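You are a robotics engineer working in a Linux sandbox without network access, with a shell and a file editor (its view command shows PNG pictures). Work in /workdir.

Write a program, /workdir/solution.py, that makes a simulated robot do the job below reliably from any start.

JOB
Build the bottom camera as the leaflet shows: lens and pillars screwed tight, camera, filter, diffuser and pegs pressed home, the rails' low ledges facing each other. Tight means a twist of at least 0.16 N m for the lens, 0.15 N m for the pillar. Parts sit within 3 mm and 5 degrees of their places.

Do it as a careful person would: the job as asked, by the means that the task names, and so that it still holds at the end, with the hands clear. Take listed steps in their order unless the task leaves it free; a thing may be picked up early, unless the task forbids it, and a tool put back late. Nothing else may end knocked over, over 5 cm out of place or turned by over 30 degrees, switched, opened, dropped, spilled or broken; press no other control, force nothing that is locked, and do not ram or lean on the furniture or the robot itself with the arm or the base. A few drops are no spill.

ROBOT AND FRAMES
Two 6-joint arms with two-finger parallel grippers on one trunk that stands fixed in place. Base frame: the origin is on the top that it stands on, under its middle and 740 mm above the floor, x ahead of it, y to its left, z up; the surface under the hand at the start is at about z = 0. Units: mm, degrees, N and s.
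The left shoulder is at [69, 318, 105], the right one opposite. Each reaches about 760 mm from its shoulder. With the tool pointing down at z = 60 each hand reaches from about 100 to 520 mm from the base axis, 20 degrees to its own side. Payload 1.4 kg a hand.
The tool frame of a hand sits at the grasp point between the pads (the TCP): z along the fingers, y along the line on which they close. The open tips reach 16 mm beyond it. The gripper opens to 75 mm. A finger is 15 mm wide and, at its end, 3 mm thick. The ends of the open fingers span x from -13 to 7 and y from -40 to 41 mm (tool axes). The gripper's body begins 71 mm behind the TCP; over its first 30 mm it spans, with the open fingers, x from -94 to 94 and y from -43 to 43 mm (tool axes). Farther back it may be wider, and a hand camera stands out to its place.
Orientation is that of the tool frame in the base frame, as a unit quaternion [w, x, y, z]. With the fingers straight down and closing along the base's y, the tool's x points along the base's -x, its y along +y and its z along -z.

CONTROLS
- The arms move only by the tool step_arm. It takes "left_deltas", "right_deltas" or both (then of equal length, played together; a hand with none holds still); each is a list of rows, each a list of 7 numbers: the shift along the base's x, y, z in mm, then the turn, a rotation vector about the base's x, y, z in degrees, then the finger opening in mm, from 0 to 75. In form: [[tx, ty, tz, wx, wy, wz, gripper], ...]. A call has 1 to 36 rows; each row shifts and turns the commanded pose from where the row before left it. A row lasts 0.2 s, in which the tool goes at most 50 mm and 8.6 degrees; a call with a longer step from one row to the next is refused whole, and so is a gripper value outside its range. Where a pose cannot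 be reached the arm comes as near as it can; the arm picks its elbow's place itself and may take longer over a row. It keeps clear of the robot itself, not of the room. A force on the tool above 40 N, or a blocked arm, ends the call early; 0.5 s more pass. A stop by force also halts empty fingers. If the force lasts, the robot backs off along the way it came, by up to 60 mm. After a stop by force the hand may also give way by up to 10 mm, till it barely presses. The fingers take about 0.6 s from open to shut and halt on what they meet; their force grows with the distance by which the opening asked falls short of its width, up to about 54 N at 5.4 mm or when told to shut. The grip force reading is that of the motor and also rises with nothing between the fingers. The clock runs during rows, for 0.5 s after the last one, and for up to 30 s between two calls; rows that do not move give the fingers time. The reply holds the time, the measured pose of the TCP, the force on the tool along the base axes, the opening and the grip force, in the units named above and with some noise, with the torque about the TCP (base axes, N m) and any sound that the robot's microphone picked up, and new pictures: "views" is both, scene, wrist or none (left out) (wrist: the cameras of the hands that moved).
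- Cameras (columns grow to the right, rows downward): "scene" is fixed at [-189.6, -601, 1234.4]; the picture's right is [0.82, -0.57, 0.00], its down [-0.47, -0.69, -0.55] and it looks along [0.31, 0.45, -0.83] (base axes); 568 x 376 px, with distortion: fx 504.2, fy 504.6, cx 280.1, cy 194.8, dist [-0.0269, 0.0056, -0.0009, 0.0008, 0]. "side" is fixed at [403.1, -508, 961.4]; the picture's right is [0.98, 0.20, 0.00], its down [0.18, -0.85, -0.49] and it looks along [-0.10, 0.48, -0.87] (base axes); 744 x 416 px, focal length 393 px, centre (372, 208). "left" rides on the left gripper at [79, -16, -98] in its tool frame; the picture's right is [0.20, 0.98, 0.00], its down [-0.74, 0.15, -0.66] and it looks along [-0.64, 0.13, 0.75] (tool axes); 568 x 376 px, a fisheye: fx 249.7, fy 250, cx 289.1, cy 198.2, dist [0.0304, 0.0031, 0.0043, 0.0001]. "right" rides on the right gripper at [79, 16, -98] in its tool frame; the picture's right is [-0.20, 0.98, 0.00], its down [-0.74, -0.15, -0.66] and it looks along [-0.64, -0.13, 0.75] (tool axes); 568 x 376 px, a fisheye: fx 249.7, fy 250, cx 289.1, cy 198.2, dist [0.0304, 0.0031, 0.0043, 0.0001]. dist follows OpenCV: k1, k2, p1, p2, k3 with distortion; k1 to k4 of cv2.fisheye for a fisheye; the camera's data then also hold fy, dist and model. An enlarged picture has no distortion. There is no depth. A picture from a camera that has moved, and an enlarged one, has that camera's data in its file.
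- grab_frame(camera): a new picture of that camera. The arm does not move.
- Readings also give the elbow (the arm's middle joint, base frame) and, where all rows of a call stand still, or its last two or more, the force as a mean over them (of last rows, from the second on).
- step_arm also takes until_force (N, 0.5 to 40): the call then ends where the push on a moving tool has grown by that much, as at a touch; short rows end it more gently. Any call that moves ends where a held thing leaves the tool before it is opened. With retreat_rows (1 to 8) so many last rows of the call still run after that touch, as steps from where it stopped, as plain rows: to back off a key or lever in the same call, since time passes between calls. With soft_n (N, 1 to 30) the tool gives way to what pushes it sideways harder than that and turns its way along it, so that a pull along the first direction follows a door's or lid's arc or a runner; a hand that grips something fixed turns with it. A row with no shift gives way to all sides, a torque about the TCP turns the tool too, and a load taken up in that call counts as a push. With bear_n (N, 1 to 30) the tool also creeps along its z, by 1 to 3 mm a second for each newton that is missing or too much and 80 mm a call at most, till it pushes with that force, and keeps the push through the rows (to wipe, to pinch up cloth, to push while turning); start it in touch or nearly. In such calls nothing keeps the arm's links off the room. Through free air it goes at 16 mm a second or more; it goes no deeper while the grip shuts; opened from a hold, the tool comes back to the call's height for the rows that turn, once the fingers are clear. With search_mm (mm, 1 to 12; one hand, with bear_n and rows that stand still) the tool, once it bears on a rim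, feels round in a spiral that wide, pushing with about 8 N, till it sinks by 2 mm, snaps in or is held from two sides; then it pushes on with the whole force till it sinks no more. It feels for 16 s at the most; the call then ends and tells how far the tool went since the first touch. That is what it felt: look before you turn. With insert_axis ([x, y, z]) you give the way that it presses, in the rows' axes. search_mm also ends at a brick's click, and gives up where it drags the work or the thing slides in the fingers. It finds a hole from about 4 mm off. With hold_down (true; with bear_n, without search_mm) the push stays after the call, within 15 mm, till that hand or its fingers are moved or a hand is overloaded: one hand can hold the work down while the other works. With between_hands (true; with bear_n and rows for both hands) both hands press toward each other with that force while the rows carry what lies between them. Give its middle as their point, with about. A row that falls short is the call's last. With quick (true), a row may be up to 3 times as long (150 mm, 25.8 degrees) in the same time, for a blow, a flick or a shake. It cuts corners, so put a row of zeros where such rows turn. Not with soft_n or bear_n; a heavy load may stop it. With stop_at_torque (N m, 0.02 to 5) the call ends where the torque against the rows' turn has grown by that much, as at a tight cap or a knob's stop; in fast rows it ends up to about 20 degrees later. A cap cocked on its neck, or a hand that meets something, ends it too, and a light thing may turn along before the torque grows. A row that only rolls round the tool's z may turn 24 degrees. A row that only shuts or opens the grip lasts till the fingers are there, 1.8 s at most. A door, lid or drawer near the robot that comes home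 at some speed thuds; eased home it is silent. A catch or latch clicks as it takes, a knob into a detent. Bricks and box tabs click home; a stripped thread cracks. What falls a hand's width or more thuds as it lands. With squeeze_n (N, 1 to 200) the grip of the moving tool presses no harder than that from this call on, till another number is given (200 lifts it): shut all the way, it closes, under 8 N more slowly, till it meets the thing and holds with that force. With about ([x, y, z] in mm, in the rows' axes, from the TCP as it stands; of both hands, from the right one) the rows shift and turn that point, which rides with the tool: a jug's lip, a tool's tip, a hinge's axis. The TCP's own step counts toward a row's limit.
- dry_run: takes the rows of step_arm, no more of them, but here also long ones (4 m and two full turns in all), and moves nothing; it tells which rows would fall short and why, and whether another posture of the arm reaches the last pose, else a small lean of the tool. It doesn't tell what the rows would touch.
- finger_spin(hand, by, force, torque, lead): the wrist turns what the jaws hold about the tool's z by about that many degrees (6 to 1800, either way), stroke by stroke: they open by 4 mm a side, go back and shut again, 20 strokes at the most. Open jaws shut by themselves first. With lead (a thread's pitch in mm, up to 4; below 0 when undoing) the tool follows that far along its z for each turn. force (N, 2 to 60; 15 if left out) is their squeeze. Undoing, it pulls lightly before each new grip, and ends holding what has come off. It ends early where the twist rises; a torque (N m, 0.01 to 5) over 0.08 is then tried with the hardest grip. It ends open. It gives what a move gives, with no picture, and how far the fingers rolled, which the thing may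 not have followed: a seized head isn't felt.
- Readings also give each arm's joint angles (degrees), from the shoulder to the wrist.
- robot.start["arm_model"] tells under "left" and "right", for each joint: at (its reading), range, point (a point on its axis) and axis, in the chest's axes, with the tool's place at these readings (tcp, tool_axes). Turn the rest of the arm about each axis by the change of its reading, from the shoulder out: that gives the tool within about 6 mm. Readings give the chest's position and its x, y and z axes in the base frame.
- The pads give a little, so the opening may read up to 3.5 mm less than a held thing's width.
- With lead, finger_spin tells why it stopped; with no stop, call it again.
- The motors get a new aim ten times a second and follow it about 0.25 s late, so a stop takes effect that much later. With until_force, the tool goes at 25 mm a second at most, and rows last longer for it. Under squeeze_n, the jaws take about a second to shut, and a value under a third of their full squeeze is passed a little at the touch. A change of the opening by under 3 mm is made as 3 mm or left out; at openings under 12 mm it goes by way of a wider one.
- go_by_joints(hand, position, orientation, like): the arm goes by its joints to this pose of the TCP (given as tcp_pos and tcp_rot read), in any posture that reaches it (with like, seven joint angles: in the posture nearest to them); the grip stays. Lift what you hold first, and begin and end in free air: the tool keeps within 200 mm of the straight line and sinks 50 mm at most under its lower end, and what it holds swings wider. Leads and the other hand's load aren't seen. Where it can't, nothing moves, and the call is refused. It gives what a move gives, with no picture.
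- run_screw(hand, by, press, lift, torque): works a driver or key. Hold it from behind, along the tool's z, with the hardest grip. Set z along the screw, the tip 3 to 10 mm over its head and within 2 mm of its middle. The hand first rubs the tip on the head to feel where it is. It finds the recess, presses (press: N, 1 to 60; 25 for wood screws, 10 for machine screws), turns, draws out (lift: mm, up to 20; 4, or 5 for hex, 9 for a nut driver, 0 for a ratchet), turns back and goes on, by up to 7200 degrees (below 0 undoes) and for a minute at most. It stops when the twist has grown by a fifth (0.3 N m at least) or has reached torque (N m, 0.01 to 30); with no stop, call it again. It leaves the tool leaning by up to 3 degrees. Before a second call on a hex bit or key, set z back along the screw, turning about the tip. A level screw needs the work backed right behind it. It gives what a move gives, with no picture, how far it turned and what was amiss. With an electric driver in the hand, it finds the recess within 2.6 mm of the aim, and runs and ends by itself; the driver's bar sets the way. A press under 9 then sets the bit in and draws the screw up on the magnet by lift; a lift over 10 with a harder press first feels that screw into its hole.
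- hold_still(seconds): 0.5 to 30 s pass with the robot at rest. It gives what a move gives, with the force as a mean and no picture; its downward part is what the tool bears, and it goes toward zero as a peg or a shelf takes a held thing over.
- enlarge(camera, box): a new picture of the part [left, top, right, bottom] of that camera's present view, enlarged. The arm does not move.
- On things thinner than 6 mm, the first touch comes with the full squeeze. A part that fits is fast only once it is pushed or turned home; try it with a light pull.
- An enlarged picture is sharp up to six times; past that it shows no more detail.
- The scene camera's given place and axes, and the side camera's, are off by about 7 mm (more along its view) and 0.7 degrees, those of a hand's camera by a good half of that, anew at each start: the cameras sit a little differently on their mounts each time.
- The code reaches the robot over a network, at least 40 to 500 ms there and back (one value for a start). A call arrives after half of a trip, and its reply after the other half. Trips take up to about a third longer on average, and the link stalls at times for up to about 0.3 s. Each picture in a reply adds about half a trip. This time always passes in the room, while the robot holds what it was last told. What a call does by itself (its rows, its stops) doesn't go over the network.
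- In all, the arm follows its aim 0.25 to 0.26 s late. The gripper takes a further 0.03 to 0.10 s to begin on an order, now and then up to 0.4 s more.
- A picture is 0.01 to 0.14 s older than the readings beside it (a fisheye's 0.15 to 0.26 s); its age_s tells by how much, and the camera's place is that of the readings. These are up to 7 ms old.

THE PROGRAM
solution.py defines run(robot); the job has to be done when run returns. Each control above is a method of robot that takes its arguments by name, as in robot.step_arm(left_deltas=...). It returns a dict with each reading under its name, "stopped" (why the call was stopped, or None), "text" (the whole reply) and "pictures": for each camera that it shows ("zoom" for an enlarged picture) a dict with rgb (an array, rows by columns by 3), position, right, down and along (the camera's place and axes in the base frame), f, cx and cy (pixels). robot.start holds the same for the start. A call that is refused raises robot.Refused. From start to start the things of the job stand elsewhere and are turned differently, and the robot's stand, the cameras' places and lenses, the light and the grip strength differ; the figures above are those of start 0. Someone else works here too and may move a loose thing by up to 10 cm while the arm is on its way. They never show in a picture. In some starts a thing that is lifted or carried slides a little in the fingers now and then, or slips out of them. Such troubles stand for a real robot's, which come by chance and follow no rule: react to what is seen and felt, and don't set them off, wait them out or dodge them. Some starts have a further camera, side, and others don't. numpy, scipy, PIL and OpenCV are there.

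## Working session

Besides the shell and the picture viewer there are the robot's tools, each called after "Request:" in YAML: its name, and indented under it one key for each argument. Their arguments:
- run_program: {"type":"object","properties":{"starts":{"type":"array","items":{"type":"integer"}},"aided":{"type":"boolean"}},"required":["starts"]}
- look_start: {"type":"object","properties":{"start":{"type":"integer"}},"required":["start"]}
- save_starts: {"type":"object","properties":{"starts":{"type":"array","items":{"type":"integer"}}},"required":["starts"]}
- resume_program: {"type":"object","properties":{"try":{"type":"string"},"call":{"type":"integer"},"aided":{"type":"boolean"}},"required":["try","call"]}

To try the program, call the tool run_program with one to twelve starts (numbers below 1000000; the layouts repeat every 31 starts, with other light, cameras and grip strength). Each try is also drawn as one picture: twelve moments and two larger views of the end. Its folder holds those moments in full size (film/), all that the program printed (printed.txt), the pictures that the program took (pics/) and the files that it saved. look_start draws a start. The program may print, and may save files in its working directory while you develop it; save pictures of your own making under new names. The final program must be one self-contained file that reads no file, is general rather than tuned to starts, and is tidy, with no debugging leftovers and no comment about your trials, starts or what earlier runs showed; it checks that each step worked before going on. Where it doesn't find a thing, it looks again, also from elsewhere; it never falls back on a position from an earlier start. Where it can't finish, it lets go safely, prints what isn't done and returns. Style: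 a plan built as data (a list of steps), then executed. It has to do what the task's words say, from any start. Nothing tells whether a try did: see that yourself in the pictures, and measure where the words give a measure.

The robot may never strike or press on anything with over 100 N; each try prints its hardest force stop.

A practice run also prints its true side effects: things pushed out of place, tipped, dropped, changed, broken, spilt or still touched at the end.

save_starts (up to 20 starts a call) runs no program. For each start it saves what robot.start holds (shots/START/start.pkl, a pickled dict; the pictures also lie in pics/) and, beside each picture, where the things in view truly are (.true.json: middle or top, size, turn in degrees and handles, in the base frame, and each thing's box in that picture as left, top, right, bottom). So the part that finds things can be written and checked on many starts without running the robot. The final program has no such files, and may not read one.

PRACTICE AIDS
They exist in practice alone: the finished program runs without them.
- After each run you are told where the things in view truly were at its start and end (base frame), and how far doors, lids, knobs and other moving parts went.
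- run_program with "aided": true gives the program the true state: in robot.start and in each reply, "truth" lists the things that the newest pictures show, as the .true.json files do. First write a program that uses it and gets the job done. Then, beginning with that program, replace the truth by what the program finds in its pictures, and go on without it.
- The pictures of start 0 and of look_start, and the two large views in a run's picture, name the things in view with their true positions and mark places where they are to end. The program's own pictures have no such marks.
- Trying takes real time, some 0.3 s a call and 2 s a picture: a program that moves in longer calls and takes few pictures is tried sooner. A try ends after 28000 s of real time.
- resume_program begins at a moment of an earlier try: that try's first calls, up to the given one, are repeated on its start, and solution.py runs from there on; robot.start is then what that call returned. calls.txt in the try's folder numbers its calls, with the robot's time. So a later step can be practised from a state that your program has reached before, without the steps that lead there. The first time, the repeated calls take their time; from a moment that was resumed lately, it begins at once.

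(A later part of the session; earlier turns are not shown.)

```bash
cd /workdir; for s in 16 17 18 19; do echo == $s; grep -E "STEP|TROUBLE|ROUTE|SPARE|NUDGE|TEXT step_arm (stopped|heard: (pop|thud))|TEXT.*reach|RENEW|FINISHED|PULL|CRASH" runs/042_start$s/log.txt | sed -E 's/array\(//g; s/ +/ /g; s/; the commanded pose is now the measured one//; s/\(the readings are from after the stop\)//' | grep -v "TROUBLE the arm was stopped" | grep -v STEP | cut -c1-170; done
```

```text
== 16
[105 334] ROUTE camera [('right', 0, [ 257., -169., 14., -0., 0., -8.]))] 0.5
[137 389] TEXT step_arm stopped in row 1 (right hand): the force on the tool passed its limit at 40 N 
[140 393] ROUTE lens [('right', 24, [126., 71., 0., 0., 0., -35.])), ('right', 0, [ 256., -169., 55., 0., 0., -8.]))] 11.6
[186 480] TEXT step_arm heard: pop
[251 654] ROUTE filter [('right', 1, [ 258., -169., 94., -1., 2., -53.]))] 2.5
[281 709] TEXT step_arm heard: pop
[292 725] ROUTE pillar [('left', 13, [ 106., -128., 0., 0., 0., -50.])), ('right', 0, [ 335., -125., 14., -0., 0., -8.]))] 8.4
[317 782] TEXT step_arm left hand out of reach, approached as far as the arm can: row 1 (row 1: the arm can't take that pose from this posture; short by 0.0 mm and 4.0 de
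[413 1020] ROUTE pillar [('left', 12, [ 112., 79., 0., -0., -0., -121.])), ('right', 0, [ 320., -233., 14., -0., 0., -8.]))] 9.5
[532 1319] ROUTE pillar [('right', 11, [225., -4., 0., 0., 0., -50.])), ('right', 0, [ 178., -212., 14., -0., 0., -8.]))] 9.2
[647 1600] ROUTE pillar [('left', 12, [178., -26., 0., 0., 0., -52.])), ('right', 0, [ 193., -106., 14., -0., 0., -8.]))] 9.5
[766 1890] ROUTE plate [('right', 33, [ 257., -169., 94., -0., 0., -8.]))] 1.8
[791 1944] ROUTE ring light [('right', 1, [ 257., -169., 100., 0., -0., -9.]))] 4.0
[819 2001] ROUTE diffuser [('right', 5, [ 256., -170., 122., -0., -0., 51.]))] 3.1
[821 2012] RENEW [ 0.28 2.39 -3.43 2. -0.39 0.38]
[854 2066] ROUTE peg [('right', 5, [ 324., -152., 92., 0., -0., -9.]))] 4.1
[892 2140] ROUTE peg [('right', 5, [ 315., -207., 92., 0., -0., -9.]))] 3.7
[944 2246] ROUTE peg [('right', 3, [ 189., -187., 91., 0., -0., -9.]))] 2.7
[979 2318] ROUTE peg [('right', 3, [ 198., -132., 91., 0., -0., -9.]))] 2.8
[1012 2381] ROUTE rail [('right', 3, [ 261., -142., 149., 0., -0., -9.]))] 8.0
[1037 2432] ROUTE rail [('right', 8, [ 252., -197., 149., -0., -0., 171.]))] 10.6
[1065 2491] FINISHED cpu 606
== 17
[114 343] ROUTE camera [('left', 0, [189., -52., 14., 0., 0., 125.]))] 0.5
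[144 392] ROUTE lens [('left', 18, [ 422., 513., 17., 113., 25., -113.])), ('left', 23, [243., 254., 0., 0., 0., -78.])), ('left', 1, [189., -51., 56., -1., 0., -54.]))] 
[228 555] TEXT step_arm heard: pop
[237 568] TROUBLE the place is out of reach
[265 625] TROUBLE the place is out of reach
[296 694] TEXT step_arm heard: pop
[382 918] ROUTE filter [('left', 1, [ 189., -51., 96., -0., -1., -113.]))] 2.4
[413 986] TEXT step_arm heard: pop
[481 1124] ROUTE pillar [('right', 17, [ 248., -503., 13., 102., 40., -102.])), ('right', 13, [ 396., -156., 0., 0., 0., 41.])), ('right', 0, [104., -23., 14., 0., 0., 12
[736 1623] ROUTE pillar [('right', 10, [272., 47., 0., 0., 0., 35.])), ('left', 0, [193., 39., 14., 0., 0., 125.]))] 9.3
[738 1638] RENEW [ 0.24 1.28 -2.88 1.8 -0.32 -0.14]
[854 1914] TROUBLE the pillar doesn't sit in its place
[937 2089] ROUTE pillar [('right', 12, [ 216., -489., 0., 0., 0., 14.])), ('right', 1, [275., -79., 14., 0., 0., 125.]))] 9.9
[1064 2400] ROUTE pillar [('left', 11, [ 452., -211., 0., -0., -0., -173.])), ('right', 1, [ 186., -141., 14., 0., 0., 125.]))] 8.9
[1199 2714] ROUTE plate [('right', 49, [190., -51., 94., 0., 0., 125.]))] 1.3
[1232 2773] ROUTE ring light [('right', 8, [189., -52., 99., -0., 0., -55.]))] 4.2
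[1265 2836] ROUTE diffuser [('right', 13, [ 189., -52., 121., -0., -0., -145.]))] 2.1
[1297 2900] ROUTE peg [('left', 3, [249., -89., 90., -0., 1., -55.]))] 2.7
[1373 3059] ROUTE peg [('left', 3, [ 203., -121., 90., -0., 0., -55.]))] 3.3
[1405 3125] ROUTE peg [('left', 3, [130., -16., 91., -0., 0., -55.]))] 3.2
[1435 3187] ROUTE peg [('left', 3, [175., 16., 90., -0., 0., -55.]))] 2.4
[1470 3256] ROUTE rail [('left', 3, [212., -36., 148., -0., 0., -55.]))] 4.2
[1476 3272] TEXT step_arm stopped in row 9 (left hand): the force on the tool passed its limit at 40 N 
[1490 3290] ROUTE rail [('left', 14, [212., -36., 148., -0., 0., -55.]))] 6.4
[1521 3350] ROUTE rail [('right', 15, [ 316., 174., 0., -0., -0., -156.])), ('left', 10, [166., -68., 149., 0., 0., 125.]))] 15.0
[1527 3371] TROUBLE the rail is not where it was
[1544 3402] ROUTE rail [('right', 7, [166., -68., 149., 0., 0., 125.]))] 14.3
[1574 3470] FINISHED cpu 763
== 18
[108 338] ROUTE camera [('left', 1, [325., 47., 14., -0., 0., 91.]))] 2.1
[121 366] TEXT step_arm heard: thud | stopped in row 22 (left hand): the held thing left the tool
[139 396] ROUTE camera [('left', 17, [224., 327., 22., 66., 71., -66.])), ('left', 9, [197., 48., 0., 0., 0., 54.])), ('left', 0, [325., 46., 14., -0., 0., 91.]))] 15.8
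[163 445] TROUBLE the camera is not where it was
[190 508] ROUTE camera [('left', 18, [ 323., 358., 22., 102., 40., -102.])), ('left', 8, [268., 248., 0., 0., 0., 66.])), ('left', 0, [325., 48., 14., -0., 0., 91.]))] 15
[202 536] TROUBLE the camera has slid in the fingers
[206 541] ROUTE camera [('left', 23, [230., 249., 22., -50., 80., 50.])), ('left', 9, [410., 512., 0., 0., 0., 44.])), ('left', 0, [325., 48., 14., -0., 0., 91.]))] 20.7
[216 561] TROUBLE the camera can't be held there
[239 605] ROUTE camera [('left', 17, [187., 221., 22., -28., 87., 28.])), ('left', 9, [ 259., 510., 0., -0., -0., -107.])), ('left', 0, [325., 47., 14., -0., 0., 91.]))] 
[273 671] TROUBLE the camera has slid in the fingers
[277 677] ROUTE camera [('left', 23, [429., 514., 0., 0., 0., 31.])), ('left', 0, [325., 47., 14., -0., 0., 91.]))] 7.3
[291 706] TROUBLE the camera is not where it was
[314 748] ROUTE camera [('left', 9, [201., -4., 0., 0., 0., -37.])), ('left', 0, [326., 48., 14., -0., 0., 91.]))] 14.9
[455 1047] ROUTE lens [('left', 24, [236., 184., 0., 0., 0., 159.])), ('left', 0, [326., 49., 56., -0., 0., -89.]))] 14.9
[505 1166] TEXT step_arm heard: pop
[580 1366] ROUTE filter [('left', 0, [326., 50., 95., -1., -0., 61.]))] 2.4
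[622 1452] ROUTE pillar [('left', 13, [195., 16., 0., 0., 0., 179.])), ('left', 0, [271., 120., 14., 0., 0., 91.]))] 8.1
[633 1483] TEXT step_arm stopped in row 6 (left hand): the held thing left the tool
[651 1509] ROUTE pillar [('left', 13, [417., 518., 0., 0., 0., -62.])), ('left', 0, [271., 121., 14., -0., 0., 91.]))] 11.0
[767 1815] ROUTE pillar [('left', 11, [381., 261., 0., 0., 0., 159.])), ('left', 0, [379., 122., 14., -0., 0., 91.]))] 7.9
[923 2192] ROUTE pillar [('left', 11, [ 315., 437., 0., -0., -0., -126.])), ('left', 1, [381., -22., 14., 0., 0., 91.]))] 10.9
[1052 2506] TEXT step_arm stopped in row 8 (left hand): the force on the tool passed its limit at 40 N 
[1117 2634] ROUTE pillar [('left', 12, [300., 364., 0., 0., 0., 39.])), ('left', 0, [274., -23., 14., -0., 0., 91.]))] 13.7
[1307 3047] ROUTE plate [('right', 67, [326., 50., 94., -0., 0., 91.]))] 2.2
[1342 3137] ROUTE ring light [('right', 10, [326., 50., 99., 0., 0., -89.]))] 4.7
[1373 3199] ROUTE diffuser [('right', 3, [ 326., 50., 121., 0., 0., -149.]))] 3.0
[1382 3218] TEXT step_arm stopped in row 6 (right hand): the held thing left the tool
[1397 3236] ROUTE diffuser [('right', 13, [ 325., 49., 121., 0., 0., -149.]))] 3.1
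[1430 3295] ROUTE peg [('left', 3, [354., -15., 90., 1., 0., -89.]))] 2.3
[1539 3515] ROUTE peg [('left', 3, [298., -15., 90., 1., -0., -89.]))] 2.3
[1570 3585] ROUTE peg [('left', 1, [296., 113., 91., 1., 0., -89.]))] 1.5
[1611 3668] ROUTE peg [('left', 1, [352., 114., 91., 0., -0., -89.]))] 2.6
[1646 3734] ROUTE rail [('right', 0, [ 223., -487., 0., 0., 0., 62.])), ('right', 15, [353., 49., 149., 0., -0., -89.]))] 12.7
[1711 3862] ROUTE rail [('left', 8, [297., 48., 149., -0., -0., 91.]))] 8.5
[1725 3900] RENEW [-0.07 -1.34 2.07 -1.02 0.03 -0.04]
[1752 3949] FINISHED cpu 893
== 19
[110 425] ROUTE camera [('left', 1, [367., -9., 14., 0., 0., -89.]))] 2.1
[145 506] ROUTE lens [('left', 17, [249., 237., 17., -76., 65., 76.])), ('left', 11, [447., 499., 0., 0., 0., -3.])), ('left', 3, [367., -8., 55., 0., 0., 0.]))] 16.0
[213 665] TEXT step_arm heard: pop
[303 932] ROUTE filter [('left', 3, [365., -6., 95., -1., -1., -45.]))] 3.5
[332 1001] ROUTE pillar [('right', 12, [ 472., -367., 0., 0., 0., 7.])), ('right', 3, [421., -78., 14., 0., -0., -89.]))] 11.8
[505 1461] ROUTE pillar [('right', 13, [ 392., -248., 0., 0., 0., -81.])), ('right', 0, [311., -79., 14., 0., -0., -89.]))] 10.4
[702 1984] ROUTE pillar [('left', 20, [216., 223., 13., -45., 82., 45.])), ('left', 13, [355., 496., 0., 0., 0., 82.])), ('left', 0, [310., 65., 14., 0., -0., -89.]))] 13
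[736 2085] RENEW [ 0.13 0.27 0.8 -2.48 -0.01 -0.07]
[864 2440] ROUTE pillar [('left', 13, [425., 405., 0., 0., 0., 174.])), ('left', 1, [418., 65., 14., 0., -0., -90.]))] 10.1
[998 2813] ROUTE plate [('right', 91, [365., -7., 94., 0., -0., -89.]))] 3.2
[1016 2864] RENEW [-0.06 0.98 -2.79 1.26 0.57 -0.15]
[1042 2916] ROUTE ring light [('right', 10, [365., -9., 99., -0., 0., -89.]))] 4.7
[1067 2975] ROUTE diffuser [('right', 13, [ 364., -8., 122., 0., 0., -134.]))] 2.5
[1100 3054] ROUTE peg [('left', 5, [393., -72., 91., 0., 0., -89.]))] 3.1
[1113 3102] RENEW [ 0.62 -0.39 2.07 -1.98 -0.42 -0.28]
[1144 3170] ROUTE peg [('left', 5, [337., -72., 91., 0., 0., -90.]))] 4.1
[1175 3247] ROUTE peg [('left', 3, [336., 56., 92., 0., 0., -90.]))] 2.1
[1207 3329] ROUTE peg [('left', 3, [392., 57., 92., 0., 0., -90.]))] 2.7
[1245 3418] ROUTE rail [('right', 14, [230., 242., 0., 0., 0., 41.])), ('left', 14, [393., -8., 149., 0., 0., -90.]))] 15.9
[1254 3450] TEXT step_arm stopped in row 10 (right hand): the force on the tool passed its limit at 40 N 
[1268 3474] SPARE rail right 10 10.5
[1282 3512] TROUBLE the rail is not between the fingers
[1299 3544] ROUTE rail [('right', 14, [281., 209., 0., 0., 0., 19.])), ('left', 14, [392., -8., 149., 0., 0., -90.]))] 20.0
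[1307 3576] TEXT step_arm stopped in row 10 (right hand): the force on the tool passed its limit at 40 N 
[1325 3623] ROUTE rail [('right', 5, [243., 207., 0., 0., 0., 52.])), ('left', 5, [392., -8., 149., 0., 0., -90.]))] 21.5
[1367 3742] RENEW [-0.03 1.31 -2.33 1.36 0.38 -0.28]
[1391 3791] ROUTE rail [('right', 15, [ 287., 229., 0., -0., -0., -144.])), ('left', 12, [337., -8., 149., 0., -0., 90.]))] 23.2
[1450 3959] FINISHED cpu 807
```

```bash
cd /workdir; for s in 20 21 22 24 41; do echo == $s; grep -E "TROUBLE|SPARE|NUDGE|TEXT step_arm (stopped|heard: (pop|thud))|TEXT.*reach|RENEW|FINISHED|PULL|CRASH" runs/042_start$s/log.txt | sed -E 's/array\(//g; s/ +/ /g; s/; the commanded pose is now the measured one//; s/\(the readings are from after the stop\)//' | grep -v "TROUBLE the arm was stopped" | cut -c1-170; done; cat dev/src/4_arm.py
```

```text
== 20
[160 461] TEXT step_arm right hand out of reach, approached as far as the arm can: row 1 (row 1: the arm can't take that pose from this posture; short by 0.0 mm and 3.0 d
[173 498] TEXT step_arm left hand out of reach, approached as far as the arm can: row 6 (row 6: the arm would meet the other arm; short by 5.0 mm and 1.0 degrees)
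[259 687] TEXT step_arm heard: pop
[355 919] TEXT step_arm right hand out of reach, approached as far as the arm can: row 1 (row 1: the arm can't take that pose from this posture; short by 0.0 mm and 3.0 d
[491 1263] TEXT step_arm left hand out of reach, approached as far as the arm can: row 1 (row 1: the arm can't take that pose from this posture; short by 0.0 mm and 3.0 d
[974 2421] RENEW [ 0.7 1.41 -3.1 1.87 -0.15 0.1 ]
[1079 2640] TEXT step_arm right hand out of reach, approached as far as the arm can: row 1 (row 1: the arm can't take that pose from this posture; short by 0.0 mm and 4.0
[1136 2754] FINISHED cpu 714
== 21
[172 480] TEXT step_arm heard: pop
[179 490] TEXT step_arm heard: pop
[187 503] TROUBLE the place is out of reach
[342 850] TEXT step_arm heard: pop
[546 1333] TROUBLE the pillar is not where it was
[977 2379] RENEW [ 0.5 0.56 -2.04 0.66 -0.09 -0.28]
[1273 2992] FINISHED cpu 708
== 22
[283 834] TEXT step_arm heard: pop
[586 1661] TROUBLE the pillar has slid in the fingers
[1233 3270] RENEW [ 0.32 -0.86 2.22 -1.33 0.3 0.25]
[1257 3325] FINISHED cpu 664
== 24
[130 453] TROUBLE a place is out of reach
[145 488] TROUBLE a place is out of reach
[160 522] TROUBLE a place is out of reach
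[205 638] TEXT step_arm stopped in row 8 (left hand): the held thing left the tool
[281 821] TEXT step_arm heard: pop
[521 1521] TEXT step_arm stopped in row 19 (left hand): the held thing left the tool
[1178 3239] TEXT step_arm heard: thud | stopped in row 14 (left hand): the held thing left the tool
[1343 3651] FINISHED cpu 783
== 41
[247 708] TEXT step_arm heard: pop
[336 932] PULL 3 0
[337 934] PULL 6 0
[338 935] PULL 9 0
[339 936] PULL 12 0
[518 1376] TEXT step_arm stopped in row 6 (right hand): the held thing left the tool
[572 1482] TEXT step_arm stopped in row 6 (left hand): the held thing left the tool
[993 2545] TROUBLE the diffuser is not where it was
[1264 3086] TROUBLE the rail has slid in the fingers
[1305 3178] FINISHED cpu 749
# ---------------------------------------------------------------- arms

class Linkage:
    """Closed-form kinematics of one arm as its motors read it.

    Its six angles are: heading, upper arm's elevation, elbow, wrist pitch, wrist side tilt, roll."""

    # Points of the hand, in the tool frame, that the robot keeps off the arms' feet and the upper link.
    HAND = np.array([(x, side * y, z) for side in (-1, 1) for x, y, z in (
        (-85, 48, -59), (-44, 48, -59), (-4, 48, -59), (-5, 36, 10), (-40, 30, -35), (81, 19, -119), (67, 19, -144))])
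    FOOT_MARGINS = np.tile((25, 25, 25, 16, 22, 39, 39), 2)

    def __init__(self, model, chest):
        joints = [i for i, axis in enumerate(model["axis"]) if any(axis)]
        points = np.array(model["point"])[joints] + chest
        axes = unit(np.array(model["axis"])[joints])
        tool = from_axes(np.add(model["tcp"], chest), *model["tool_axes"])
        reach = np.linalg.lstsq(np.c_[axes[4], -axes[5]], points[5] - points[4], rcond=None)[0][0]
        wrist = points[4] + reach * axes[4]
        self.foot, self.wrist = points[0] * (1, 1, 0), apply(inv(tool), wrist)
        self.shoulder = np.array([norm((points[1] - points[0])[:2]), points[1, 2]])
        self.lengths = norm(np.diff([*points[1:4], wrist], axis=0), axis=1)
        jogged = pose(points) @ pose(turn=axes) @ pose(-points) @ tool
        signs = np.sign(np.diag(self.angles(jogged) - self.angles(tool)))
        travel = np.array(model["range"])[joints].T - np.array(model["at"])[joints]
        self.low, self.high = np.sort(self.angles(tool) + signs * travel, axis=0)

    def angles(self, T):
        """Inverse kinematics; NaN beyond the arm's length."""
        upper, fore, last = self.lengths
        R = T[..., :3, :3]
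        x, y, z = np.moveaxis(T[..., :3, 3] + R @ self.wrist - self.foot, -1, 0)
        heading = np.arctan2(y, x)
        cos, sin = np.cos(heading)[..., None], np.sin(heading)[..., None]
        out, across = cos * R[..., 0, :] + sin * R[..., 1, :], cos * R[..., 1, :] - sin * R[..., 0, :]
        pitch = np.arctan2(out[..., 2], -R[..., 2, 2])
        ahead = np.hypot(x, y) - last * np.sin(pitch) - self.shoulder[0]
        above = z + last * np.cos(pitch) - self.shoulder[1]
        span, slope = np.hypot(ahead, above), np.arctan2(above, ahead)
        with np.errstate(invalid="ignore"):
            a = slope + np.arccos((upper ** 2 + span ** 2 - fore ** 2) / (2 * upper * span))
            b = slope - np.arccos((fore ** 2 + span ** 2 - upper ** 2) / (2 * fore * span))
        side, roll = np.arcsin(across[..., 2].clip(-1, 1)), np.arctan2(across[..., 0], across[..., 1])
        return np.degrees(np.stack([heading, a, b - a, pitch - b, side, roll], -1))

    def joints(self, angles):
        """Places of shoulder, elbow, wrist pitch joint, wrist, and of the motor ahead of the wrist."""
        heading, lengths = np.radians(angles[..., :1]), np.r_[self.lengths, 60]
        slopes = np.radians(np.cumsum(angles[..., 1:4], -1)[..., [0, 1, 2, 2]] - (0, 0, 90, 0))
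        ahead, above = (start + np.cumsum(np.insert(lengths * f(slopes), 0, 0, -1), -1)
                        for start, f in zip(self.shoulder, (np.cos, np.sin)))
        return self.foot + np.stack([ahead * np.cos(heading), ahead * np.sin(heading), above], -1)

    def tool(self, angles):
        """Forward kinematics."""
        T = turned(EZ, angles[..., 0]) @ turned(EY, -angles[..., 1:4].sum(-1)) \
            @ turned(EX, angles[..., 4]) @ turned(EY, 180) @ turned(EZ, angles[..., 5])
        T[..., :3, 3] = self.joints(angles)[..., 3, :] - T[..., :3, :3] @ self.wrist
        return T

    def within(self, angles):
        return angles.clip(self.low + 1.5, self.high - 1.5)

    def own_gap(self, angles):
        """How far the hand stays from the arm itself and from the other's foot, and the wrist from over the foot."""
        hand, joints = apply(self.tool(angles), self.HAND), self.joints(angles)
        from_shoulder, upper = hand - joints[:, :1], unit(joints[:, 1:2] - joints[:, :1])
        along = (from_shoulder * upper).sum(-1, keepdims=True).clip(0, self.lengths[0])
        to_upper = norm(from_shoulder - along * upper, axis=-1) - 68
        to_feet = [norm((np.abs(hand - foot) - (31, 100, 51)).clip(0), axis=-1) - self.FOOT_MARGINS
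                   for foot in (self.foot, self.foot * (1, -1, 1))]
        ahead = ((joints[:, 3] - self.foot) * turned(EZ, angles[:, 0])[:, :3, 0]).sum(1)
        return np.minimum(np.min([to_upper, *to_feet], (0, 2)), (ahead - 80) / 3)

    def slack(self, angles):
        """Degrees left to the nearest joint limit or a stretched elbow, or the own gap if that is less."""
        room = np.minimum(np.minimum(angles - self.low, self.high - angles).min(-1), -angles[..., 2] - 20)
        room = np.array(np.nan_to_num(room, nan=-99))
        possible = room > -10
        if possible.any():
            room[possible] = np.minimum(room[possible], self.own_gap(angles[possible]))
        return room


class Arm:
    """One arm with its hand and camera. Poses are true ones; angles are those of the motors."""

    DEAD_BAND = np.array([0.4, 0.8, 0.8, 0.7, 0.6, 0.6])     # what friction holds a joint back by
    STIFFNESS = np.array([80, 80, 80, 10, 10, 10])           # N m a radian
    LOCAL_ERROR = np.array([0.8, 0.8, 0.8, 0.25, 0.25, 0.25])
    FULL_SQUEEZE = 200

    def __init__(self, cell, side):
        robot, state = cell.robot, cell.state
        self.cell, self.robot, self.side = cell, robot, side
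        self.linkage = Linkage(robot.start["arm_model"][side], robot.start["chest position"])
        self.reply, self.held, self.grasp, self.grip = robot.start, None, None, 75.0
        self.shunned = np.zeros((0, 6))     # postures in which something went wrong
        self.aim = self.read_pose()
        self.angles = self.linkage.angles(self.aim)
        self.lead, self.sag = np.zeros((2, 6))
        self.lens = View(robot.start["pictures"][side])
        self.read_camera = inv(self.aim) @ self.lens.read_pose
        self.mount = Unknown(state, pose(self.linkage.foot), (12, 9, 6, 1, 1, 1.5))
        self.offsets = Unknown(state, np.zeros(6), (0.1, 1.5, 1.5, 4, 3, 3))
        self.local = Unknown(state, np.eye(4), self.LOCAL_ERROR)
        self.camera_place = Unknown(state, self.read_camera, (8, 5, 8, 0.5, 0.5, 0.5), self)

    # The model

    def reading(self, name):
        return np.array(self.reply[f"{self.side}_{name}"])

    def read_pose(self):
        w, x, y, z = self.reading("tcp_rot")
        return pose(self.reading("tcp_pos"), Rotation.from_quat([x, y, z, w]).as_rotvec(degrees=True))

    def placing(self):
        return self.mount.value @ pose(-self.linkage.foot)

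    def tool(self, angles):
        return self.placing() @ self.linkage.tool(angles + self.offsets.value) @ self.local.value

    def solve(self, T):
        return self.linkage.angles(inv(self.placing()) @ T @ inv(self.local.value)) - self.offsets.value

    @property
    def pose(self):
        return self.tool(self.angles)

    def jacobian(self):
        J, T = self.mount.jacobian(), self.pose
        jogs = inv(T) @ self.tool(self.angles + 0.01 * np.eye(6))
        J[:, self.offsets.index] = adjoint(T) @ np.array([twist(jog) for jog in jogs]).T / 0.01
        J[:, self.local.index] = adjoint(T)
        return J

    def moved_to(self, read_pose):
        """Takes a new reading; what the model misses locally fades with the way gone."""
        angles = self.linkage.angles(read_pose)
        way = norm(angles - self.angles)
        keep = np.exp(-way / 40 - 0.06 * min(way, 1))
        self.local.value = motion(keep * twist(self.local.value))
        self.local.loosen(self.LOCAL_ERROR * np.sqrt(1 - keep ** 2), keep)
        self.angles = angles

    def limbs(self, angles):
        """Centres and radii of balls along the links."""
        joints = self.linkage.joints(angles + self.offsets.value)
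        along = np.r_[0.6:2:0.2, 2, 2.5, 3.5, 4]
        blend = np.array([np.interp(along, range(5), row) for row in np.eye(5)]).T
        return apply(self.placing(), blend @ joints), np.where(along < 3, 42.0, 35.0)

    def gaps(self, angles, obstacles, opening, load=None):
        """Least gaps of the fingers (with the balls of a load), and of the rest of the arm."""
        T, fingers = self.tool(angles), Fingers(opening).balls()
        camera = apply(self.camera_place.value, np.array([(-8, 0, -11), (8, 0, -11)]))
        body = np.vstack([Fingers.BODY, np.c_[camera, (18, 18)]])
        near = obstacles.gaps(apply(T, fingers[:, :3]), fingers[:, 3], floor=-1)
        if load is not None:
            near = np.minimum(near, obstacles.gaps(apply(T, load[:, :3]), load[:, 3]))
        places = apply(T, body[:, :3])
        far = obstacles.gaps(places, body[:, 3], floor=np.where(obstacles.bench.is_bare(places), 0, 14))
        return near, np.minimum(far, obstacles.gaps(*self.limbs(angles)))

    # Motion

    def call(self, control, **arguments):
        self.reply = getattr(self.robot, control)(**arguments)
        for sound in re.findall("snap|pop", " ".join(re.findall("(?m)^heard.*", self.reply["text"]))):
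            self.cell.loose = max(0, self.cell.loose + (1 if sound == "pop" else -1))
        self.moved_to(self.read_pose())
        return self.reply

    def send(self, aims, **options):
        """Plays one row for each aim; if the call is cut short, tells why."""
        for first in range(0, len(aims), 36):
            rows = []
            for aim in aims[first:first + 36]:
                rows.append([*map(float, difference(aim, self.aim)), float(self.grip)])
                self.aim = aim
            reply = self.call("step_arm", **{f"{self.side}_deltas": rows}, **options)
            fault = re.search(r"leant on something|short by (?!0\.0 mm)[^)]*", reply["text"])
            if reply["stopped"] or fault:
                self.aim = self.read_pose()
                return reply["stopped"] or fault[0]
            if "out of reach" in reply["text"]:     # only the turn fell short; the robot keeps the place
                self.aim = from_axes(self.aim[:3, 3], *self.read_pose()[:3, :3].T)
        return None

    def give(self, angles, force):
        """How far the joints give under a downward force on what the hand holds."""
        point = apply(self.held.value, self.held.shape.bounds()[0]) if self.held else 14 * EZ
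        heights = apply(self.tool(angles + 0.01 * np.eye(7, 6)), point[None])[:, 0, 2]
        return -force * (heights[:6] - heights[6]) / 0.01 * np.degrees(1) ** 2 / 1000 / self.STIFFNESS

    def follow(self, way, speed=30, rest=2, push=0, gently=False):
        """Takes the joints through postures, by at most speed mm a row, pushing down with a force.

        The aim leads each joint by what friction, the load and the push take of it; gently, the
        lead of a joint that turns round changes by and by."""
        aims, start = [], self.linkage.angles(self.aim)
        push -= self.held.kind.weight if self.held else 0
        for before, posture in zip([self.angles, *way], way):
            step = posture - before
            self.lead = np.where(np.abs(step) > 0.12, np.sign(step) * self.DEAD_BAND, self.lead)
            if gently:
                self.lead = np.clip(step / 0.25, -1, 1) * self.DEAD_BAND
            end = self.linkage.within(posture + self.lead + self.sag + self.give(posture, push))
            fine = self.linkage.tool(np.linspace(start, end, 9))
            steps = np.array([difference(b, a) for a, b in zip(fine, fine[1:])])
            rows = 8 * max(norm(steps[:, :3], axis=1).max() / speed, norm(steps[:, 3:], axis=1).max() / 8)
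            rows = int(max(rows, np.abs(end - start).max() / 10)) + 1
            aims += list(self.linkage.tool(np.linspace(start, end, rows + 1)[1:]))
            start = end
        if reason := self.send(aims + aims[-1:] * rest):
            raise Trouble("the arm was stopped: " + reason)

    def glide(self, T, speed=12, **options):
        """Moves the tool along a straight line."""
        d = difference(T, self.pose)
        count = int(max(norm(d[:3]) / 12, norm(d[3:]) / 6)) + 1
        way = self.solve(nudged(self.pose, np.outer(np.arange(1, count + 1) / count, d)))
        if self.linkage.slack(way).min() < -2:
            raise Trouble("a straight move is out of reach")
        self.follow(way, speed, **options)

    def come_down(self, target, point, rise):
        """Comes down on a pose, and learns by how much the joints miss it.

        Friction makes small moves jump, so all joints first back off, rocking round a point."""
        goal, pivot = self.solve(target), pose(point)
        rocks = np.c_[np.tile(rise * EZ, (8, 1)), list(itertools.product((-3, 3), repeat=3))]
        backs = self.solve(nudged(target @ pivot, rocks) @ inv(pivot))
        rising = np.nan_to_num(self.solve(raised(target, rise)) - goal)
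        play = np.nan_to_num(np.abs(backs - goal) / self.DEAD_BAND).min(1)
        against = ((backs - goal) * rising * (np.abs(rising) > 0.1) < 0).sum(1)
        out = backs[np.argmax(play - against + self.linkage.slack(backs).clip(None, 2))]
        if min(self.linkage.slack(goal), self.linkage.slack(out)) < -1:
            raise Trouble("the place is out of reach")
        self.follow([out, out, (out + goal) / 2, goal], 6)
        self.sag += (goal - self.angles) * (0.5 if self.sag.any() else 0.8)
        if np.abs(self.sag).max() > 2:
            self.renew_aim()

    def renew_aim(self):
        """Sets the robot's aim to where the hand is; for free air, when the aim is in doubt."""
        aim = self.linkage.tool(self.linkage.within(self.angles))
        self.lead, self.sag = np.zeros((2, 6))
        x, y, z, w = map(float, Rotation.from_matrix(aim[:3, :3]).as_quat())
        with suppress(self.robot.Refused):
            self.call("go_by_joints", hand=self.side, position=aim[:3, 3].tolist(), orientation=[w, x, y, z])
            self.aim = aim

    def set_grip(self, opening, squeeze=FULL_SQUEEZE):
        self.grip = min(opening, 75)
        self.send([self.aim] * 3, squeeze_n=squeeze)
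        return float(self.reading("grip_width"))

    def is_empty(self):
        return self.reading("grip_width") < max(self.grasp.width - 6, 2)

    def picture(self, points=None):
        """The camera's whole view, or an enlarged part of it round the given points."""
        if points is None:
            view = View(self.robot.grab_frame(camera=self.side)["pictures"][self.side])
        else:
            uv = self.lens.pixels(apply(inv(self.camera_place.pose), points))
            half = np.clip(np.ptp(uv, axis=0).max() / 2 + 12, 60, 180)
            middle = np.clip((uv.min(0) + uv.max(0)) / 2, half, self.lens.size - half)
            box = [*map(float, middle - half), *map(float, middle + half)]
            view = View(self.robot.enlarge(camera=self.side, box=box)["pictures"]["zoom"])
        self.moved_to(view.read_pose @ inv(self.read_camera))
        return view
```

```bash
cd /workdir; for s in 16 17 18 19 20 21 22 24 41; do echo == $s; grep -E "REL END" runs/042_start$s/log.txt | tail -9 | sed -E 's/ +/ /g; s/\[[0-9]+ [0-9]+\] REL END//' | cut -c1-110; done; sed -n '/^def rail_shape/,/^$/p;/^def peg_shape/,/^$/p;/^def plate_shape/,/^$/p;/^def pillar_shape/,/^$/p' dev/src/2_shape.py
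```

```text
== 16
 [-0.02 -0.49 -0.23 0.22 0.01 -0.29] plate [258, -170, 102] yaw 171 tilt 0 z [94, 110]
 [-0.32 -0.18 0.73 -0.09 0.1 60. ] ring light [257, -170, 113] yaw 167 tilt 0 z [99, 127]
 [-0.09 -0.06 -0.7 0.2 0.18 -0. ] diffuser [257, -170, 130] yaw -122 tilt 0 z [122, 138]
 [ 0.47 0.17 -0.73 0.58 -0.16 -15. ] peg [324, -152, 125] yaw -160 tilt 2 z [91, 159]
 [ 0.51 0.33 -0.14 0.28 -0.65 75. ] peg [316, -208, 125] yaw -55 tilt 1 z [91, 159]
 [-0.29 -0.08 0.75 -0.05 -0.45 30. ] peg [190, -187, 125] yaw -114 tilt 1 z [91, 158]
 [ 0.12 0.24 -0.19 -0.02 0.09 60. ] peg [190, -187, 125] yaw -114 tilt 0 z [91, 158]
 [ 0.08 -0.7 -0.02 -0.39 0.46 0.32] rail [262, -143, 157] yaw -9 tilt 0 z [149, 165]
 [ 0.75 0.5 0.2 0.12 -0.45 -0.11] rail [252, -198, 157] yaw 171 tilt 0 z [149, 165]
== 17
 [ -0.53 1.22 -1.06 -0.07 -0.66 179.98] plate [193, -55, 102] yaw 125 tilt 0 z [94, 110]
 [ -0.25 -0.5 0.41 0.66 -0.05 -90. ] ring light [192, -55, 113] yaw 55 tilt 0 z [99, 127]
 [ 0.17 0.05 -0.42 0.07 -0.35 -0. ] diffuser [192, -55, 130] yaw -22 tilt 0 z [122, 138]
 [ 0.57 -0.18 -0.87 -0.22 0.05 -30. ] peg [447, 216, 40] yaw -91 tilt 0 z [6, 73]
 [ 0.4 -0.09 -1.4 0.08 -0.37 15. ] peg [205, -123, 125] yaw -100 tilt 1 z [91, 159]
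 [ 0.16 0.16 -0.47 -0.28 -0.66 0. ] peg [133, -17, 125] yaw -175 tilt 1 z [91, 159]
 [ 0.05 -0.15 0.08 -0.41 -0.26 0. ] peg [179, 14, 125] yaw -175 tilt 1 z [91, 158]
 [-0.29 -0.27 0.07 -0.34 -0.13 -0.13] rail [215, -38, 157] yaw -55 tilt 0 z [149, 165]
 [-0.37 0.15 0.63 0.03 -0.58 0.05] rail [170, -71, 157] yaw 125 tilt 0 z [149, 165]
== 18
 [ -0.34 0.32 -1.42 -0.52 -0.03 179.9 ] plate [323, 49, 102] yaw 90 tilt 0 z [94, 110]
 [ -0.14 0.07 0.96 -0.13 -0.35 -60. ] ring light [324, 49, 113] yaw -31 tilt 0 z [99, 127]
 [ 0.19 0.11 -0.55 0.11 -0.19 15. ] diffuser [323, 49, 130] yaw -10 tilt 0 z [122, 138]
 [ 0.04 0.52 -1.28 -0.37 0.14 60. ] peg [351, -15, 125] yaw -134 tilt 1 z [91, 159]
 [ 0.52 0.62 -0.87 -0.24 -0.03 15. ] peg [296, -15, 125] yaw -179 tilt 1 z [91, 158]
 [ 0.08 -0.17 0.77 -0.08 0.03 30. ] peg [296, -15, 125] yaw -179 tilt 0 z [91, 158]
 [-0.08 0.33 -0.4 0.33 -0.4 60. ] peg [350, 113, 125] yaw -134 tilt 1 z [91, 158]
 [-0.49 0.12 -0. -0.42 0.02 -0.1 ] rail [351, 49, 157] yaw -90 tilt 0 z [149, 165]
 [ 0.27 -0.84 1.03 0.09 -0.24 -0.14] rail [296, 49, 157] yaw 90 tilt 0 z [149, 165]
== 19
 [ 1.38 -0.19 -0.42 -0.2 -0.3 -0.08] plate [366, -12, 102] yaw 89 tilt 0 z [94, 110]
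 [ -0. -0.41 0.61 -0.05 -0.05 -45. ] ring light [366, -12, 113] yaw -102 tilt 0 z [99, 127]
 [ -0.04 0.06 -0.64 0.17 -0.4 -15. ] diffuser [365, -12, 130] yaw -56 tilt 0 z [122, 138]
 [-0.12 -0.27 0.16 -0.2 -0.09 60. ] peg [393, -76, 125] yaw -121 tilt 1 z [91, 158]
 [ 0.14 -0.06 0.04 0.38 -0.86 75. ] peg [337, -76, 125] yaw -135 tilt 0 z [91, 158]
 [-0.72 -0.28 0.83 0.25 -1.22 30. ] peg [338, 53, 125] yaw 164 tilt 1 z [91, 159]
 [-0.5 0.4 -0.92 0.16 -0.03 60. ] peg [338, 53, 125] yaw 164 tilt 1 z [91, 158]
 [-0.98 -0.08 -0.02 0.49 -0.17 -0.12] rail [393, -11, 157] yaw -91 tilt 0 z [149, 165]
 [ 0.99 -0.07 -0.18 -0.07 0.35 -0.01] rail [338, -10, 157] yaw 89 tilt 0 z [149, 165]
== 20
 [ 0.03 -0.71 0.22 -0.13 0.2 -0.12] plate [288, -219, 102] yaw 85 tilt 0 z [94, 110]
 [ 0.07 -0.16 1.1 0.23 -0.16 -75. ] ring light [287, -220, 113] yaw 25 tilt 0 z [99, 127]
 [ 0.39 -0.11 -0.73 1.1 -0.07 -165. ] diffuser [287, -220, 130] yaw -15 tilt 0 z [122, 138]
 [ 0.23 0.4 -0.56 0.08 -0.41 105. ] peg [339, 54, 40] yaw -89 tilt 0 z [6, 73]
 [ 0.19 -0.38 0.86 0.34 -0.77 135. ] peg [253, -281, 125] yaw -110 tilt 2 z [91, 159]
 [-0.31 -0.26 -0.22 -0.22 -0.26 30. ] peg [266, -153, 125] yaw -124 tilt 0 z [91, 158]
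 [ -0.05 -0.13 -0.88 1.03 -0.72 120. ] peg [320, -159, 125] yaw -110 tilt 2 z [91, 159]
 [ 1.25 -0.88 0.77 0.57 -0.75 0.13] rail [314, -224, 158] yaw -95 tilt 1 z [149, 166]
 [-0.2 -0.98 0.37 -0.85 0.3 -0.07] rail [260, -218, 157] yaw 85 tilt 0 z [149, 165]
== 21
 [-0.79 -0.58 0.39 0.45 -0.15 0.36] plate [315, -14, 102] yaw -93 tilt 0 z [94, 110]
 [ -0.01 -0.46 0.27 -0.13 0.14 165. ] ring light [315, -15, 113] yaw -37 tilt 0 z [99, 127]
 [ 0.24 -0.06 -0.78 -0.75 0.43 180. ] diffuser [315, -15, 130] yaw 44 tilt 0 z [122, 138]
 [ 0.27 -0.09 0.17 -0.44 -0.93 -150. ] peg [438, 205, 40] yaw -90 tilt 0 z [6, 73]
 [ -0.05 -0.53 -0.75 -0.01 -0.23 -120. ] peg [346, 48, 125] yaw -93 tilt 1 z [91, 159]
 [ -0.36 0.25 -0.45 -0.04 -0.12 -120. ] peg [338, -80, 125] yaw -123 tilt 1 z [91, 158]
 [ -0.31 -0.24 -1.06 -0.23 0.05 -165. ] peg [283, -77, 125] yaw 177 tilt 1 z [91, 158]
 [-0.32 0.31 0.26 -0.89 -0.19 -0.12] rail [286, -13, 157] yaw 87 tilt 0 z [149, 165]
 [ 0.24 0.37 -0.32 0.05 0.34 -0.16] rail [343, -17, 157] yaw -94 tilt 0 z [149, 165]
== 22
 [ -0.43 1.07 -1.16 -0.01 0.57 -179.94] plate [244, -88, 102] yaw -114 tilt 0 z [94, 110]
 [ 0.5 0.2 0.94 0.23 -0.18 -45. ] ring light [244, -89, 113] yaw 177 tilt 0 z [99, 127]
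 [ 0.1 -0.07 -0.46 0.12 -0.11 -0. ] diffuser [244, -89, 130] yaw 176 tilt 0 z [122, 138]
 [-0.12 0.9 -0.67 -0.36 -0.08 60. ] peg [243, -157, 125] yaw -144 tilt 2 z [91, 159]
 [ 0.1 0.19 0.06 -0.18 -0.28 75. ] peg [193, -135, 125] yaw -129 tilt 0 z [91, 158]
 [-0.54 -0.36 0.92 0.39 -1.01 30. ] peg [244, -17, 125] yaw 172 tilt 1 z [91, 159]
 [-0.3 0.35 -0.88 0.23 -0.86 60. ] peg [245, -17, 125] yaw 172 tilt 1 z [91, 159]
 [-2.58 -0.04 1.32 0.64 0.06 -0.26] rail [271, -96, 158] yaw -114 tilt 0 z [150, 166]
 [-0.15 -0.25 0.55 -0.56 0.15 0.28] rail [219, -76, 157] yaw 66 tilt 0 z [149, 166]
== 24
 [ 0.37 -0.01 0.22 -0.06 -0.06 0.03] plate [296, 141, 102] yaw -4 tilt 0 z [94, 110]
 [-0.82 0.07 0.71 -0.01 -0.42 60. ] ring light [296, 141, 113] yaw -47 tilt 0 z [99, 127]
 [ 0.27 0.04 -0.67 0.69 -0.32 -165. ] diffuser [296, 140, 130] yaw -173 tilt 0 z [122, 138]
 [ -0.3 0.44 -0.34 0.11 0.25 120. ] peg [414, 398, 40] yaw -97 tilt 0 z [6, 73]
 [ 0.12 0.12 0.31 0.37 0.05 150. ] peg [234, 172, 125] yaw -139 tilt 0 z [91, 158]
 [ -0.35 -0.21 -0.18 1.52 -0.27 119.99] peg [361, 165, 125] yaw -164 tilt 2 z [91, 159]
 [ -0.08 -0.22 -1.13 0.93 -0.51 105. ] peg [358, 109, 125] yaw -167 tilt 2 z [91, 159]
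 [ 0.06 -1.11 -0.03 0.05 -0.31 0.43] rail [294, 114, 157] yaw 176 tilt 1 z [149, 166]
 [-0.7 0.59 0.01 0.54 0.21 0.44] rail [297, 169, 157] yaw -3 tilt 0 z [149, 166]
== 41
 [ 0.42 -0.45 -0.34 -0.22 0.02 0.12] plate [323, -266, 102] yaw -87 tilt 0 z [94, 110]
 [ -0.24 -0.26 0.95 0.78 -0.12 105. ] ring light [323, -266, 113] yaw -85 tilt 0 z [99, 127]
 [ -0.38 0.02 -0.58 0.88 0.28 150. ] diffuser [322, -266, 130] yaw -64 tilt 0 z [122, 138]
 [ 0.19 0.54 -0.65 -0.08 -0.19 120. ] peg [354, -329, 125] yaw -102 tilt 1 z [91, 159]
 [ 0.18 0.57 -0.24 0.13 -0.26 75. ] peg [298, -331, 125] yaw -162 tilt 1 z [91, 158]
 [ -0.03 0.14 0.7 -0.12 -0.94 105. ] peg [298, -331, 125] yaw -162 tilt 1 z [91, 158]
 [ -0.21 0.45 -0.41 0.08 0.04 120. ] peg [347, -201, 125] yaw -102 tilt 0 z [91, 158]
 [ 0.96 -0.92 0.55 0.53 -0.52 -0.49] rail [350, -265, 157] yaw -87 tilt 0 z [149, 165]
 [ 0.24 0.65 0.94 -0.67 -0.98 -0.2 ] rail [295, -267, 157] yaw 93 tilt 1 z [149, 165]
def pillar_shape():
    shape = Shape()
    shape.cylinder(13, 0, 80, rounding=0.7)
    shape.cylinder(3.6, 80, 90, ends=())
    shape.cylinder(3.6, 90, 93, top_radius=2.2, ends=(1,))
    return shape

def plate_shape():
    shape = Shape()
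    shape.box((-84, -66, 0), (84, 66, 6))
    shape.cylinder(25, 6, 16, bore=21.3, ends=(1,))
    shape.rim((0, 0, 6), 25, (1, 0), (0, 1))
    for a, b in CORNERS:
        shape.rim((72 * a, 54 * b, 6), 4.6, (-1, 0), (0, 1))
        shape.rim((64 * a, 28 * b, 6), 4.4, (-1, 0), (0, 1))
    return shape

def peg_shape(shape=None, place=(0, 0, 0)):
    shape, at, z = shape or Shape(), place[:2], place[2]
    shape.cylinder(2.6, z - 0.5, z + 1, at, top_radius=3.6, ends=(-1,))
    shape.cylinder(3.6, z + 1, z + 8, at, ends=())
    shape.cylinder(7, z + 8, z + 58.3, at, ends=(1,), rounding=0.6, crease=False)
    shape.rim((*at, z + 8), 7, (1, 0), (0, -1))
    shape.cylinder(3, z + 58.3, z + 64, at, ends=())
    shape.cylinder(3, z + 64, z + 67.4, at, top_radius=1.6, ends=(1,), crease=False)
    return shape

def rail_shape():
    shape = Shape()
    shape.box((-78, -7, 0), (78, 7, 10))
    shape.box((-56, -2.5, 10), (56, 7, 16))
    for x in (-64, 64):
        shape.rim((x, 0, 10), 3.4, (-1, 0), (0, 1))
    return shape
```

```bash
cd /workdir; tail -48 runs/042_start22/log.txt | sed -E 's/ +/ /g' | cut -c1-150; tail -12 runs/042_start22/texts.txt | cut -c1-220; ls runs/042_start22/ov | tail -5
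```

```text
[1230 3255] obs rail OK q0.82 v1.0 s1 [ 1.48 -0.04 0.4 -0.23 -0.1 -0.07] 0.28s
[1233 3270] RENEW [ 0.32 -0.86 2.22 -1.33 0.3 0.25]
[1236 3272] obs rail OK q0.70 v1.0 s1 [ 0.64 -1.23 0.33 -0.04 -0.18 -0.02] 0.67s
[1236 3272] miss [-1.71 2.2 8.46 -0.19 0.45 -0.27] sag [0. 0. 0. 0. 0. 0.]
[1238 3276] obs rail OK q0.68 v1.0 s13 [-1.12 2.05 0.33 -0.1 -0.28 0.31] 0.75s
[1238 3276] miss [ 0.01 0.67 -6.03 -0.14 0.59 -0.17] sag [-0.19 0.68 -0.08 -0.02 -0.18 -0.2 ]
[1238 3276] miss [-4.44 5.7 23.78 -0.14 0.59 -0.17] sag [-0.19 0.68 -0.08 -0.02 -0.18 -0.2 ]
[1240 3281] obs rail OK q0.72 v0.9 s2 [-0.31 0.86 0.52 -0.03 -0.24 0.19] 0.59s
[1240 3281] miss [-0.59 -1.16 -0.74 -0.08 0.59 0.06] sag [-0.15 0.81 -0.28 0.27 -0.31 -0.09]
[1243 3286] obs rail OK q0.75 v0.7 s1 [-0.53 0.34 0.28 -0.01 -0.27 0. ] 0.39s
[1245 3293] obs plate OK q0.71 v0.3 s2 [-0.35 0.88 0.31 -0.12 -0.12 0.26] 0.71s
[1245 3293] obs rail OK q0.78 v1.0 s4 [ 0.65 0.99 -1.05 -0.15 0.4 0.34] 0.08s
[1245 3293] obs base OK q0.99 v0.0 s1 [-0.27 -0.41 0.42 -0.08 0.02 0.06] 0.07s
[1245 3293] obs diffuser OK q0.78 v0.5 s0 [-0.09 -0.09 0.14 -0.02 0.19 0. ] 0.07s
[1245 3293] obs ring light OK q0.76 v0.3 s1 [ 0.11 0.33 -0.2 0.18 0.02 -0.01] 0.11s
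[1246 3293] obs rail OK q0.71 v0.7 s0 [-0.1 -0.26 0.02 -0.13 -0.1 -0.02] 0.08s
[1246 3293] obs plate OK q0.71 v0.2 s0 [-0.03 -0.09 0.04 -0.01 0.01 0.1 ] 0.09s
[1246 3293] obs rail OK q0.76 v0.9 s1 [ 0.28 0.22 -0.25 0.04 0.25 0.14] 0.07s
[1246 3293] obs diffuser OK q0.76 v0.5 s0 [-0.01 -0.06 0.15 -0.02 0.11 -0. ] 0.07s
[1246 3293] obs ring light OK q0.73 v0.3 s1 [ 0.17 0.36 -0.21 0.2 0. -0. ] 0.07s
[1246 3293] miss [-0.11 -2.96 9.71 -0.16 0.03 -0.24] sag [0. 0. 0. 0. 0. 0.]
[1248 3299] obs rail OK q0.67 v0.7 s0 [-0.06 -0.16 0.08 -0.08 -0.12 -0.01] 0.07s
[1248 3299] obs plate OK q0.76 v0.2 s8 [ 1.27 -0.33 -0.26 0.29 -0.33 -0.31] 0.08s
[1248 3299] obs rail OK q0.78 v0.9 s7 [ 0.56 -0.14 0.21 0.24 0.33 -0.17] 0.06s
[1248 3299] obs diffuser OK q0.77 v0.6 s2 [ 0.19 -0.03 0.22 0.04 0.13 -0. ] 0.09s
[1248 3299] obs ring light OK q0.78 v0.3 s2 [ 0.32 0.41 -0.29 0.19 0.02 0. ] 0.08s
[1248 3299] miss [-0.56 -1.04 -0.22 -0.07 -0.31 -0.16] sag [ 0.08 -0.23 0.21 -0.08 0.18 -0.1 ]
[1250 3303] obs rail OK q0.76 v0.7 s0 [-0.05 -0.13 0.05 -0.05 -0.04 -0.01] 0.08s
[1250 3303] obs plate OK q0.70 v0.2 s2 [ 0.17 0.02 -0.52 0.25 0.1 -0.18] 0.08s
[1250 3303] obs rail OK q0.77 v0.9 s2 [ 0.35 0.09 0.05 0.07 0.19 -0.09] 0.07s
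[1250 3303] obs diffuser OK q0.74 v0.6 s1 [ 0.06 -0.01 0.23 -0.03 0.04 -0.01] 0.08s
[1250 3303] obs ring light OK q0.76 v0.3 s2 [ 0.22 0.4 -0.23 0.17 -0.01 -0. ] 0.07s
[1250 3303] miss [ 0.04 -0.23 0. -0.02 -0.06 0.18] sag [ 0.09 -0.15 0.16 -0.08 0.12 -0.06]
[1250 3303] REL hover [-0.17 -0.22 15. -0.07 -0. 0.18] rail [219, -76, 172] yaw 66 tilt 0 z [164, 180]
[1253 3308] obs rail OK q0.70 v0.7 s0 [-0.12 -0.1 0.24 0.07 -0.09 0.05] 0.78s
[1253 3308] obs plate OK q0.69 v0.2 s1 [ 0.02 0.11 -0.45 0.21 -0.01 -0.29] 0.33s
[1253 3308] obs rail OK q0.77 v0.8 s2 [0.41 0.22 0.1 0. 0.19 0.01] 0.07s
[1253 3308] obs diffuser OK q0.75 v0.6 s1 [-0.03 -0.12 0.29 -0.05 0.02 -0. ] 0.08s
[1253 3308] obs ring light OK q0.78 v0.3 s1 [ 0.18 0.3 -0.09 0.15 -0.06 0. ] 0.07s
[1253 3308] REL down [-0.07 -0.19 1.28 -0.19 -0.72 0.23] rail [219, -76, 158] yaw 66 tilt 1 z [149, 167]
[1256 3315] obs rail OK q0.62 v1.0 s1 [ 0.54 -0.35 0.63 -0.38 -0.46 0.26] 0.55s
[1256 3315] obs plate OK q0.70 v0.3 s1 [ 0.15 0.17 -0.55 0.24 -0.06 -0.12] 0.73s
[1256 3315] obs rail OK q0.73 v0.8 s1 [ 0.29 0.05 0.09 -0.07 0.14 0.03] 0.05s
[1256 3315] obs diffuser OK q0.73 v0.6 s1 [ 0.1 0.02 0.17 -0.08 0.02 -0.01] 0.05s
[1256 3315] obs ring light OK q0.79 v0.3 s1 [ 0.27 0.39 -0.25 0.13 -0.03 0. ] 0.06s
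[1256 3315] REL END [-0.15 -0.25 0.55 -0.56 0.15 0.28] rail [219, -76, 157] yaw 66 tilt 0 z [149, 166]
[1256 3315] CHECKPOINT c16
[1257 3325] FINISHED cpu 664
1246 enlarge {'camera': 'right'} []
1247 step_arm {'right_deltas': (7, [5.5, 2.3, -4.5, 2.2, -1.8, -0.4])} [] ('r', [51.9, -6.4, 0.0, 97.6, 71.4, 84.6, -13.6], [1.0, 2.3, 2.2], [-0.06, 0.01, -0.09], 13.2)
1248 enlarge {'camera': 'right'} []
1249 step_arm {'right_deltas': (7, [1.0, 0.3, 0.3, 0.1, 0.2, 0.1])} [] ('r', [51.6, -6.1, 0.0, 97.2, 71.6, 84.1, -14.0], [1.0, 2.8, 2.0], [-0.07, 0.02, -0.05], 13.2)
1250 enlarge {'camera': 'right'} []
1251 step_arm {'right_deltas': (6, [-0.0, -0.2, -15.0, 0.1, 0.0, -0.1])} [] ('r', [51.6, -6.6, 0.0, 101.0, 68.3, 83.9, -14.0], [1.2, 3.5, 2.6], [-0.04, 0.0, -0.1], 13.2)
1252 step_arm {'right_deltas': (6, [-4.3, -4.0, -6.8, -1.7, 1.6, -1.2])} [] ('r', [51.6, -7.3, 0.0, 101.6, 67.7, 84.0, -13.9], [1.3, 3.5, 6.8], [-0.31, 0.05, 0.06], 13.2)
1253 enlarge {'camera': 'right'} []
1254 step_arm {'right_deltas': (3, [0.0, 0.0, 0.0, -0.0, -0.0, 0.0]), 'squeeze_n': 200} [] ('r', [51.6, -7.3, 0.0, 102.3, 67.7, 84.0, -13.5], [-0.1, 1.1, 1.6], [-0.02, -0.07, 0.05], 27.2)
1255 step_arm {'right_deltas': (10, [-1.6, -5.7, 47.0, 0.5, -0.2, -0.5])} [] ('r', [50.8, -7.0, 0.0, 92.2, 77.8, 83.7, -13.4], [-2.8, -2.4, -3.4], [0.03, -0.05, -0.04], 27.2)
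1256 enlarge {'camera': 'right'} []
1257 step_arm {'right_deltas': (33, [-8.6, -460.5, -32.2, 46.8, -47.2, -121.2])} [] ('r', [-60.1, -19.7, 0.0, 114.1, 46.1, 90.1, 0.2], [1.4, 0.2, 1.8], [-0.05, 0.06, 0.02], 27.2)
1246.jpg
1248.jpg
1250.jpg
1253.jpg
1256.jpg
```

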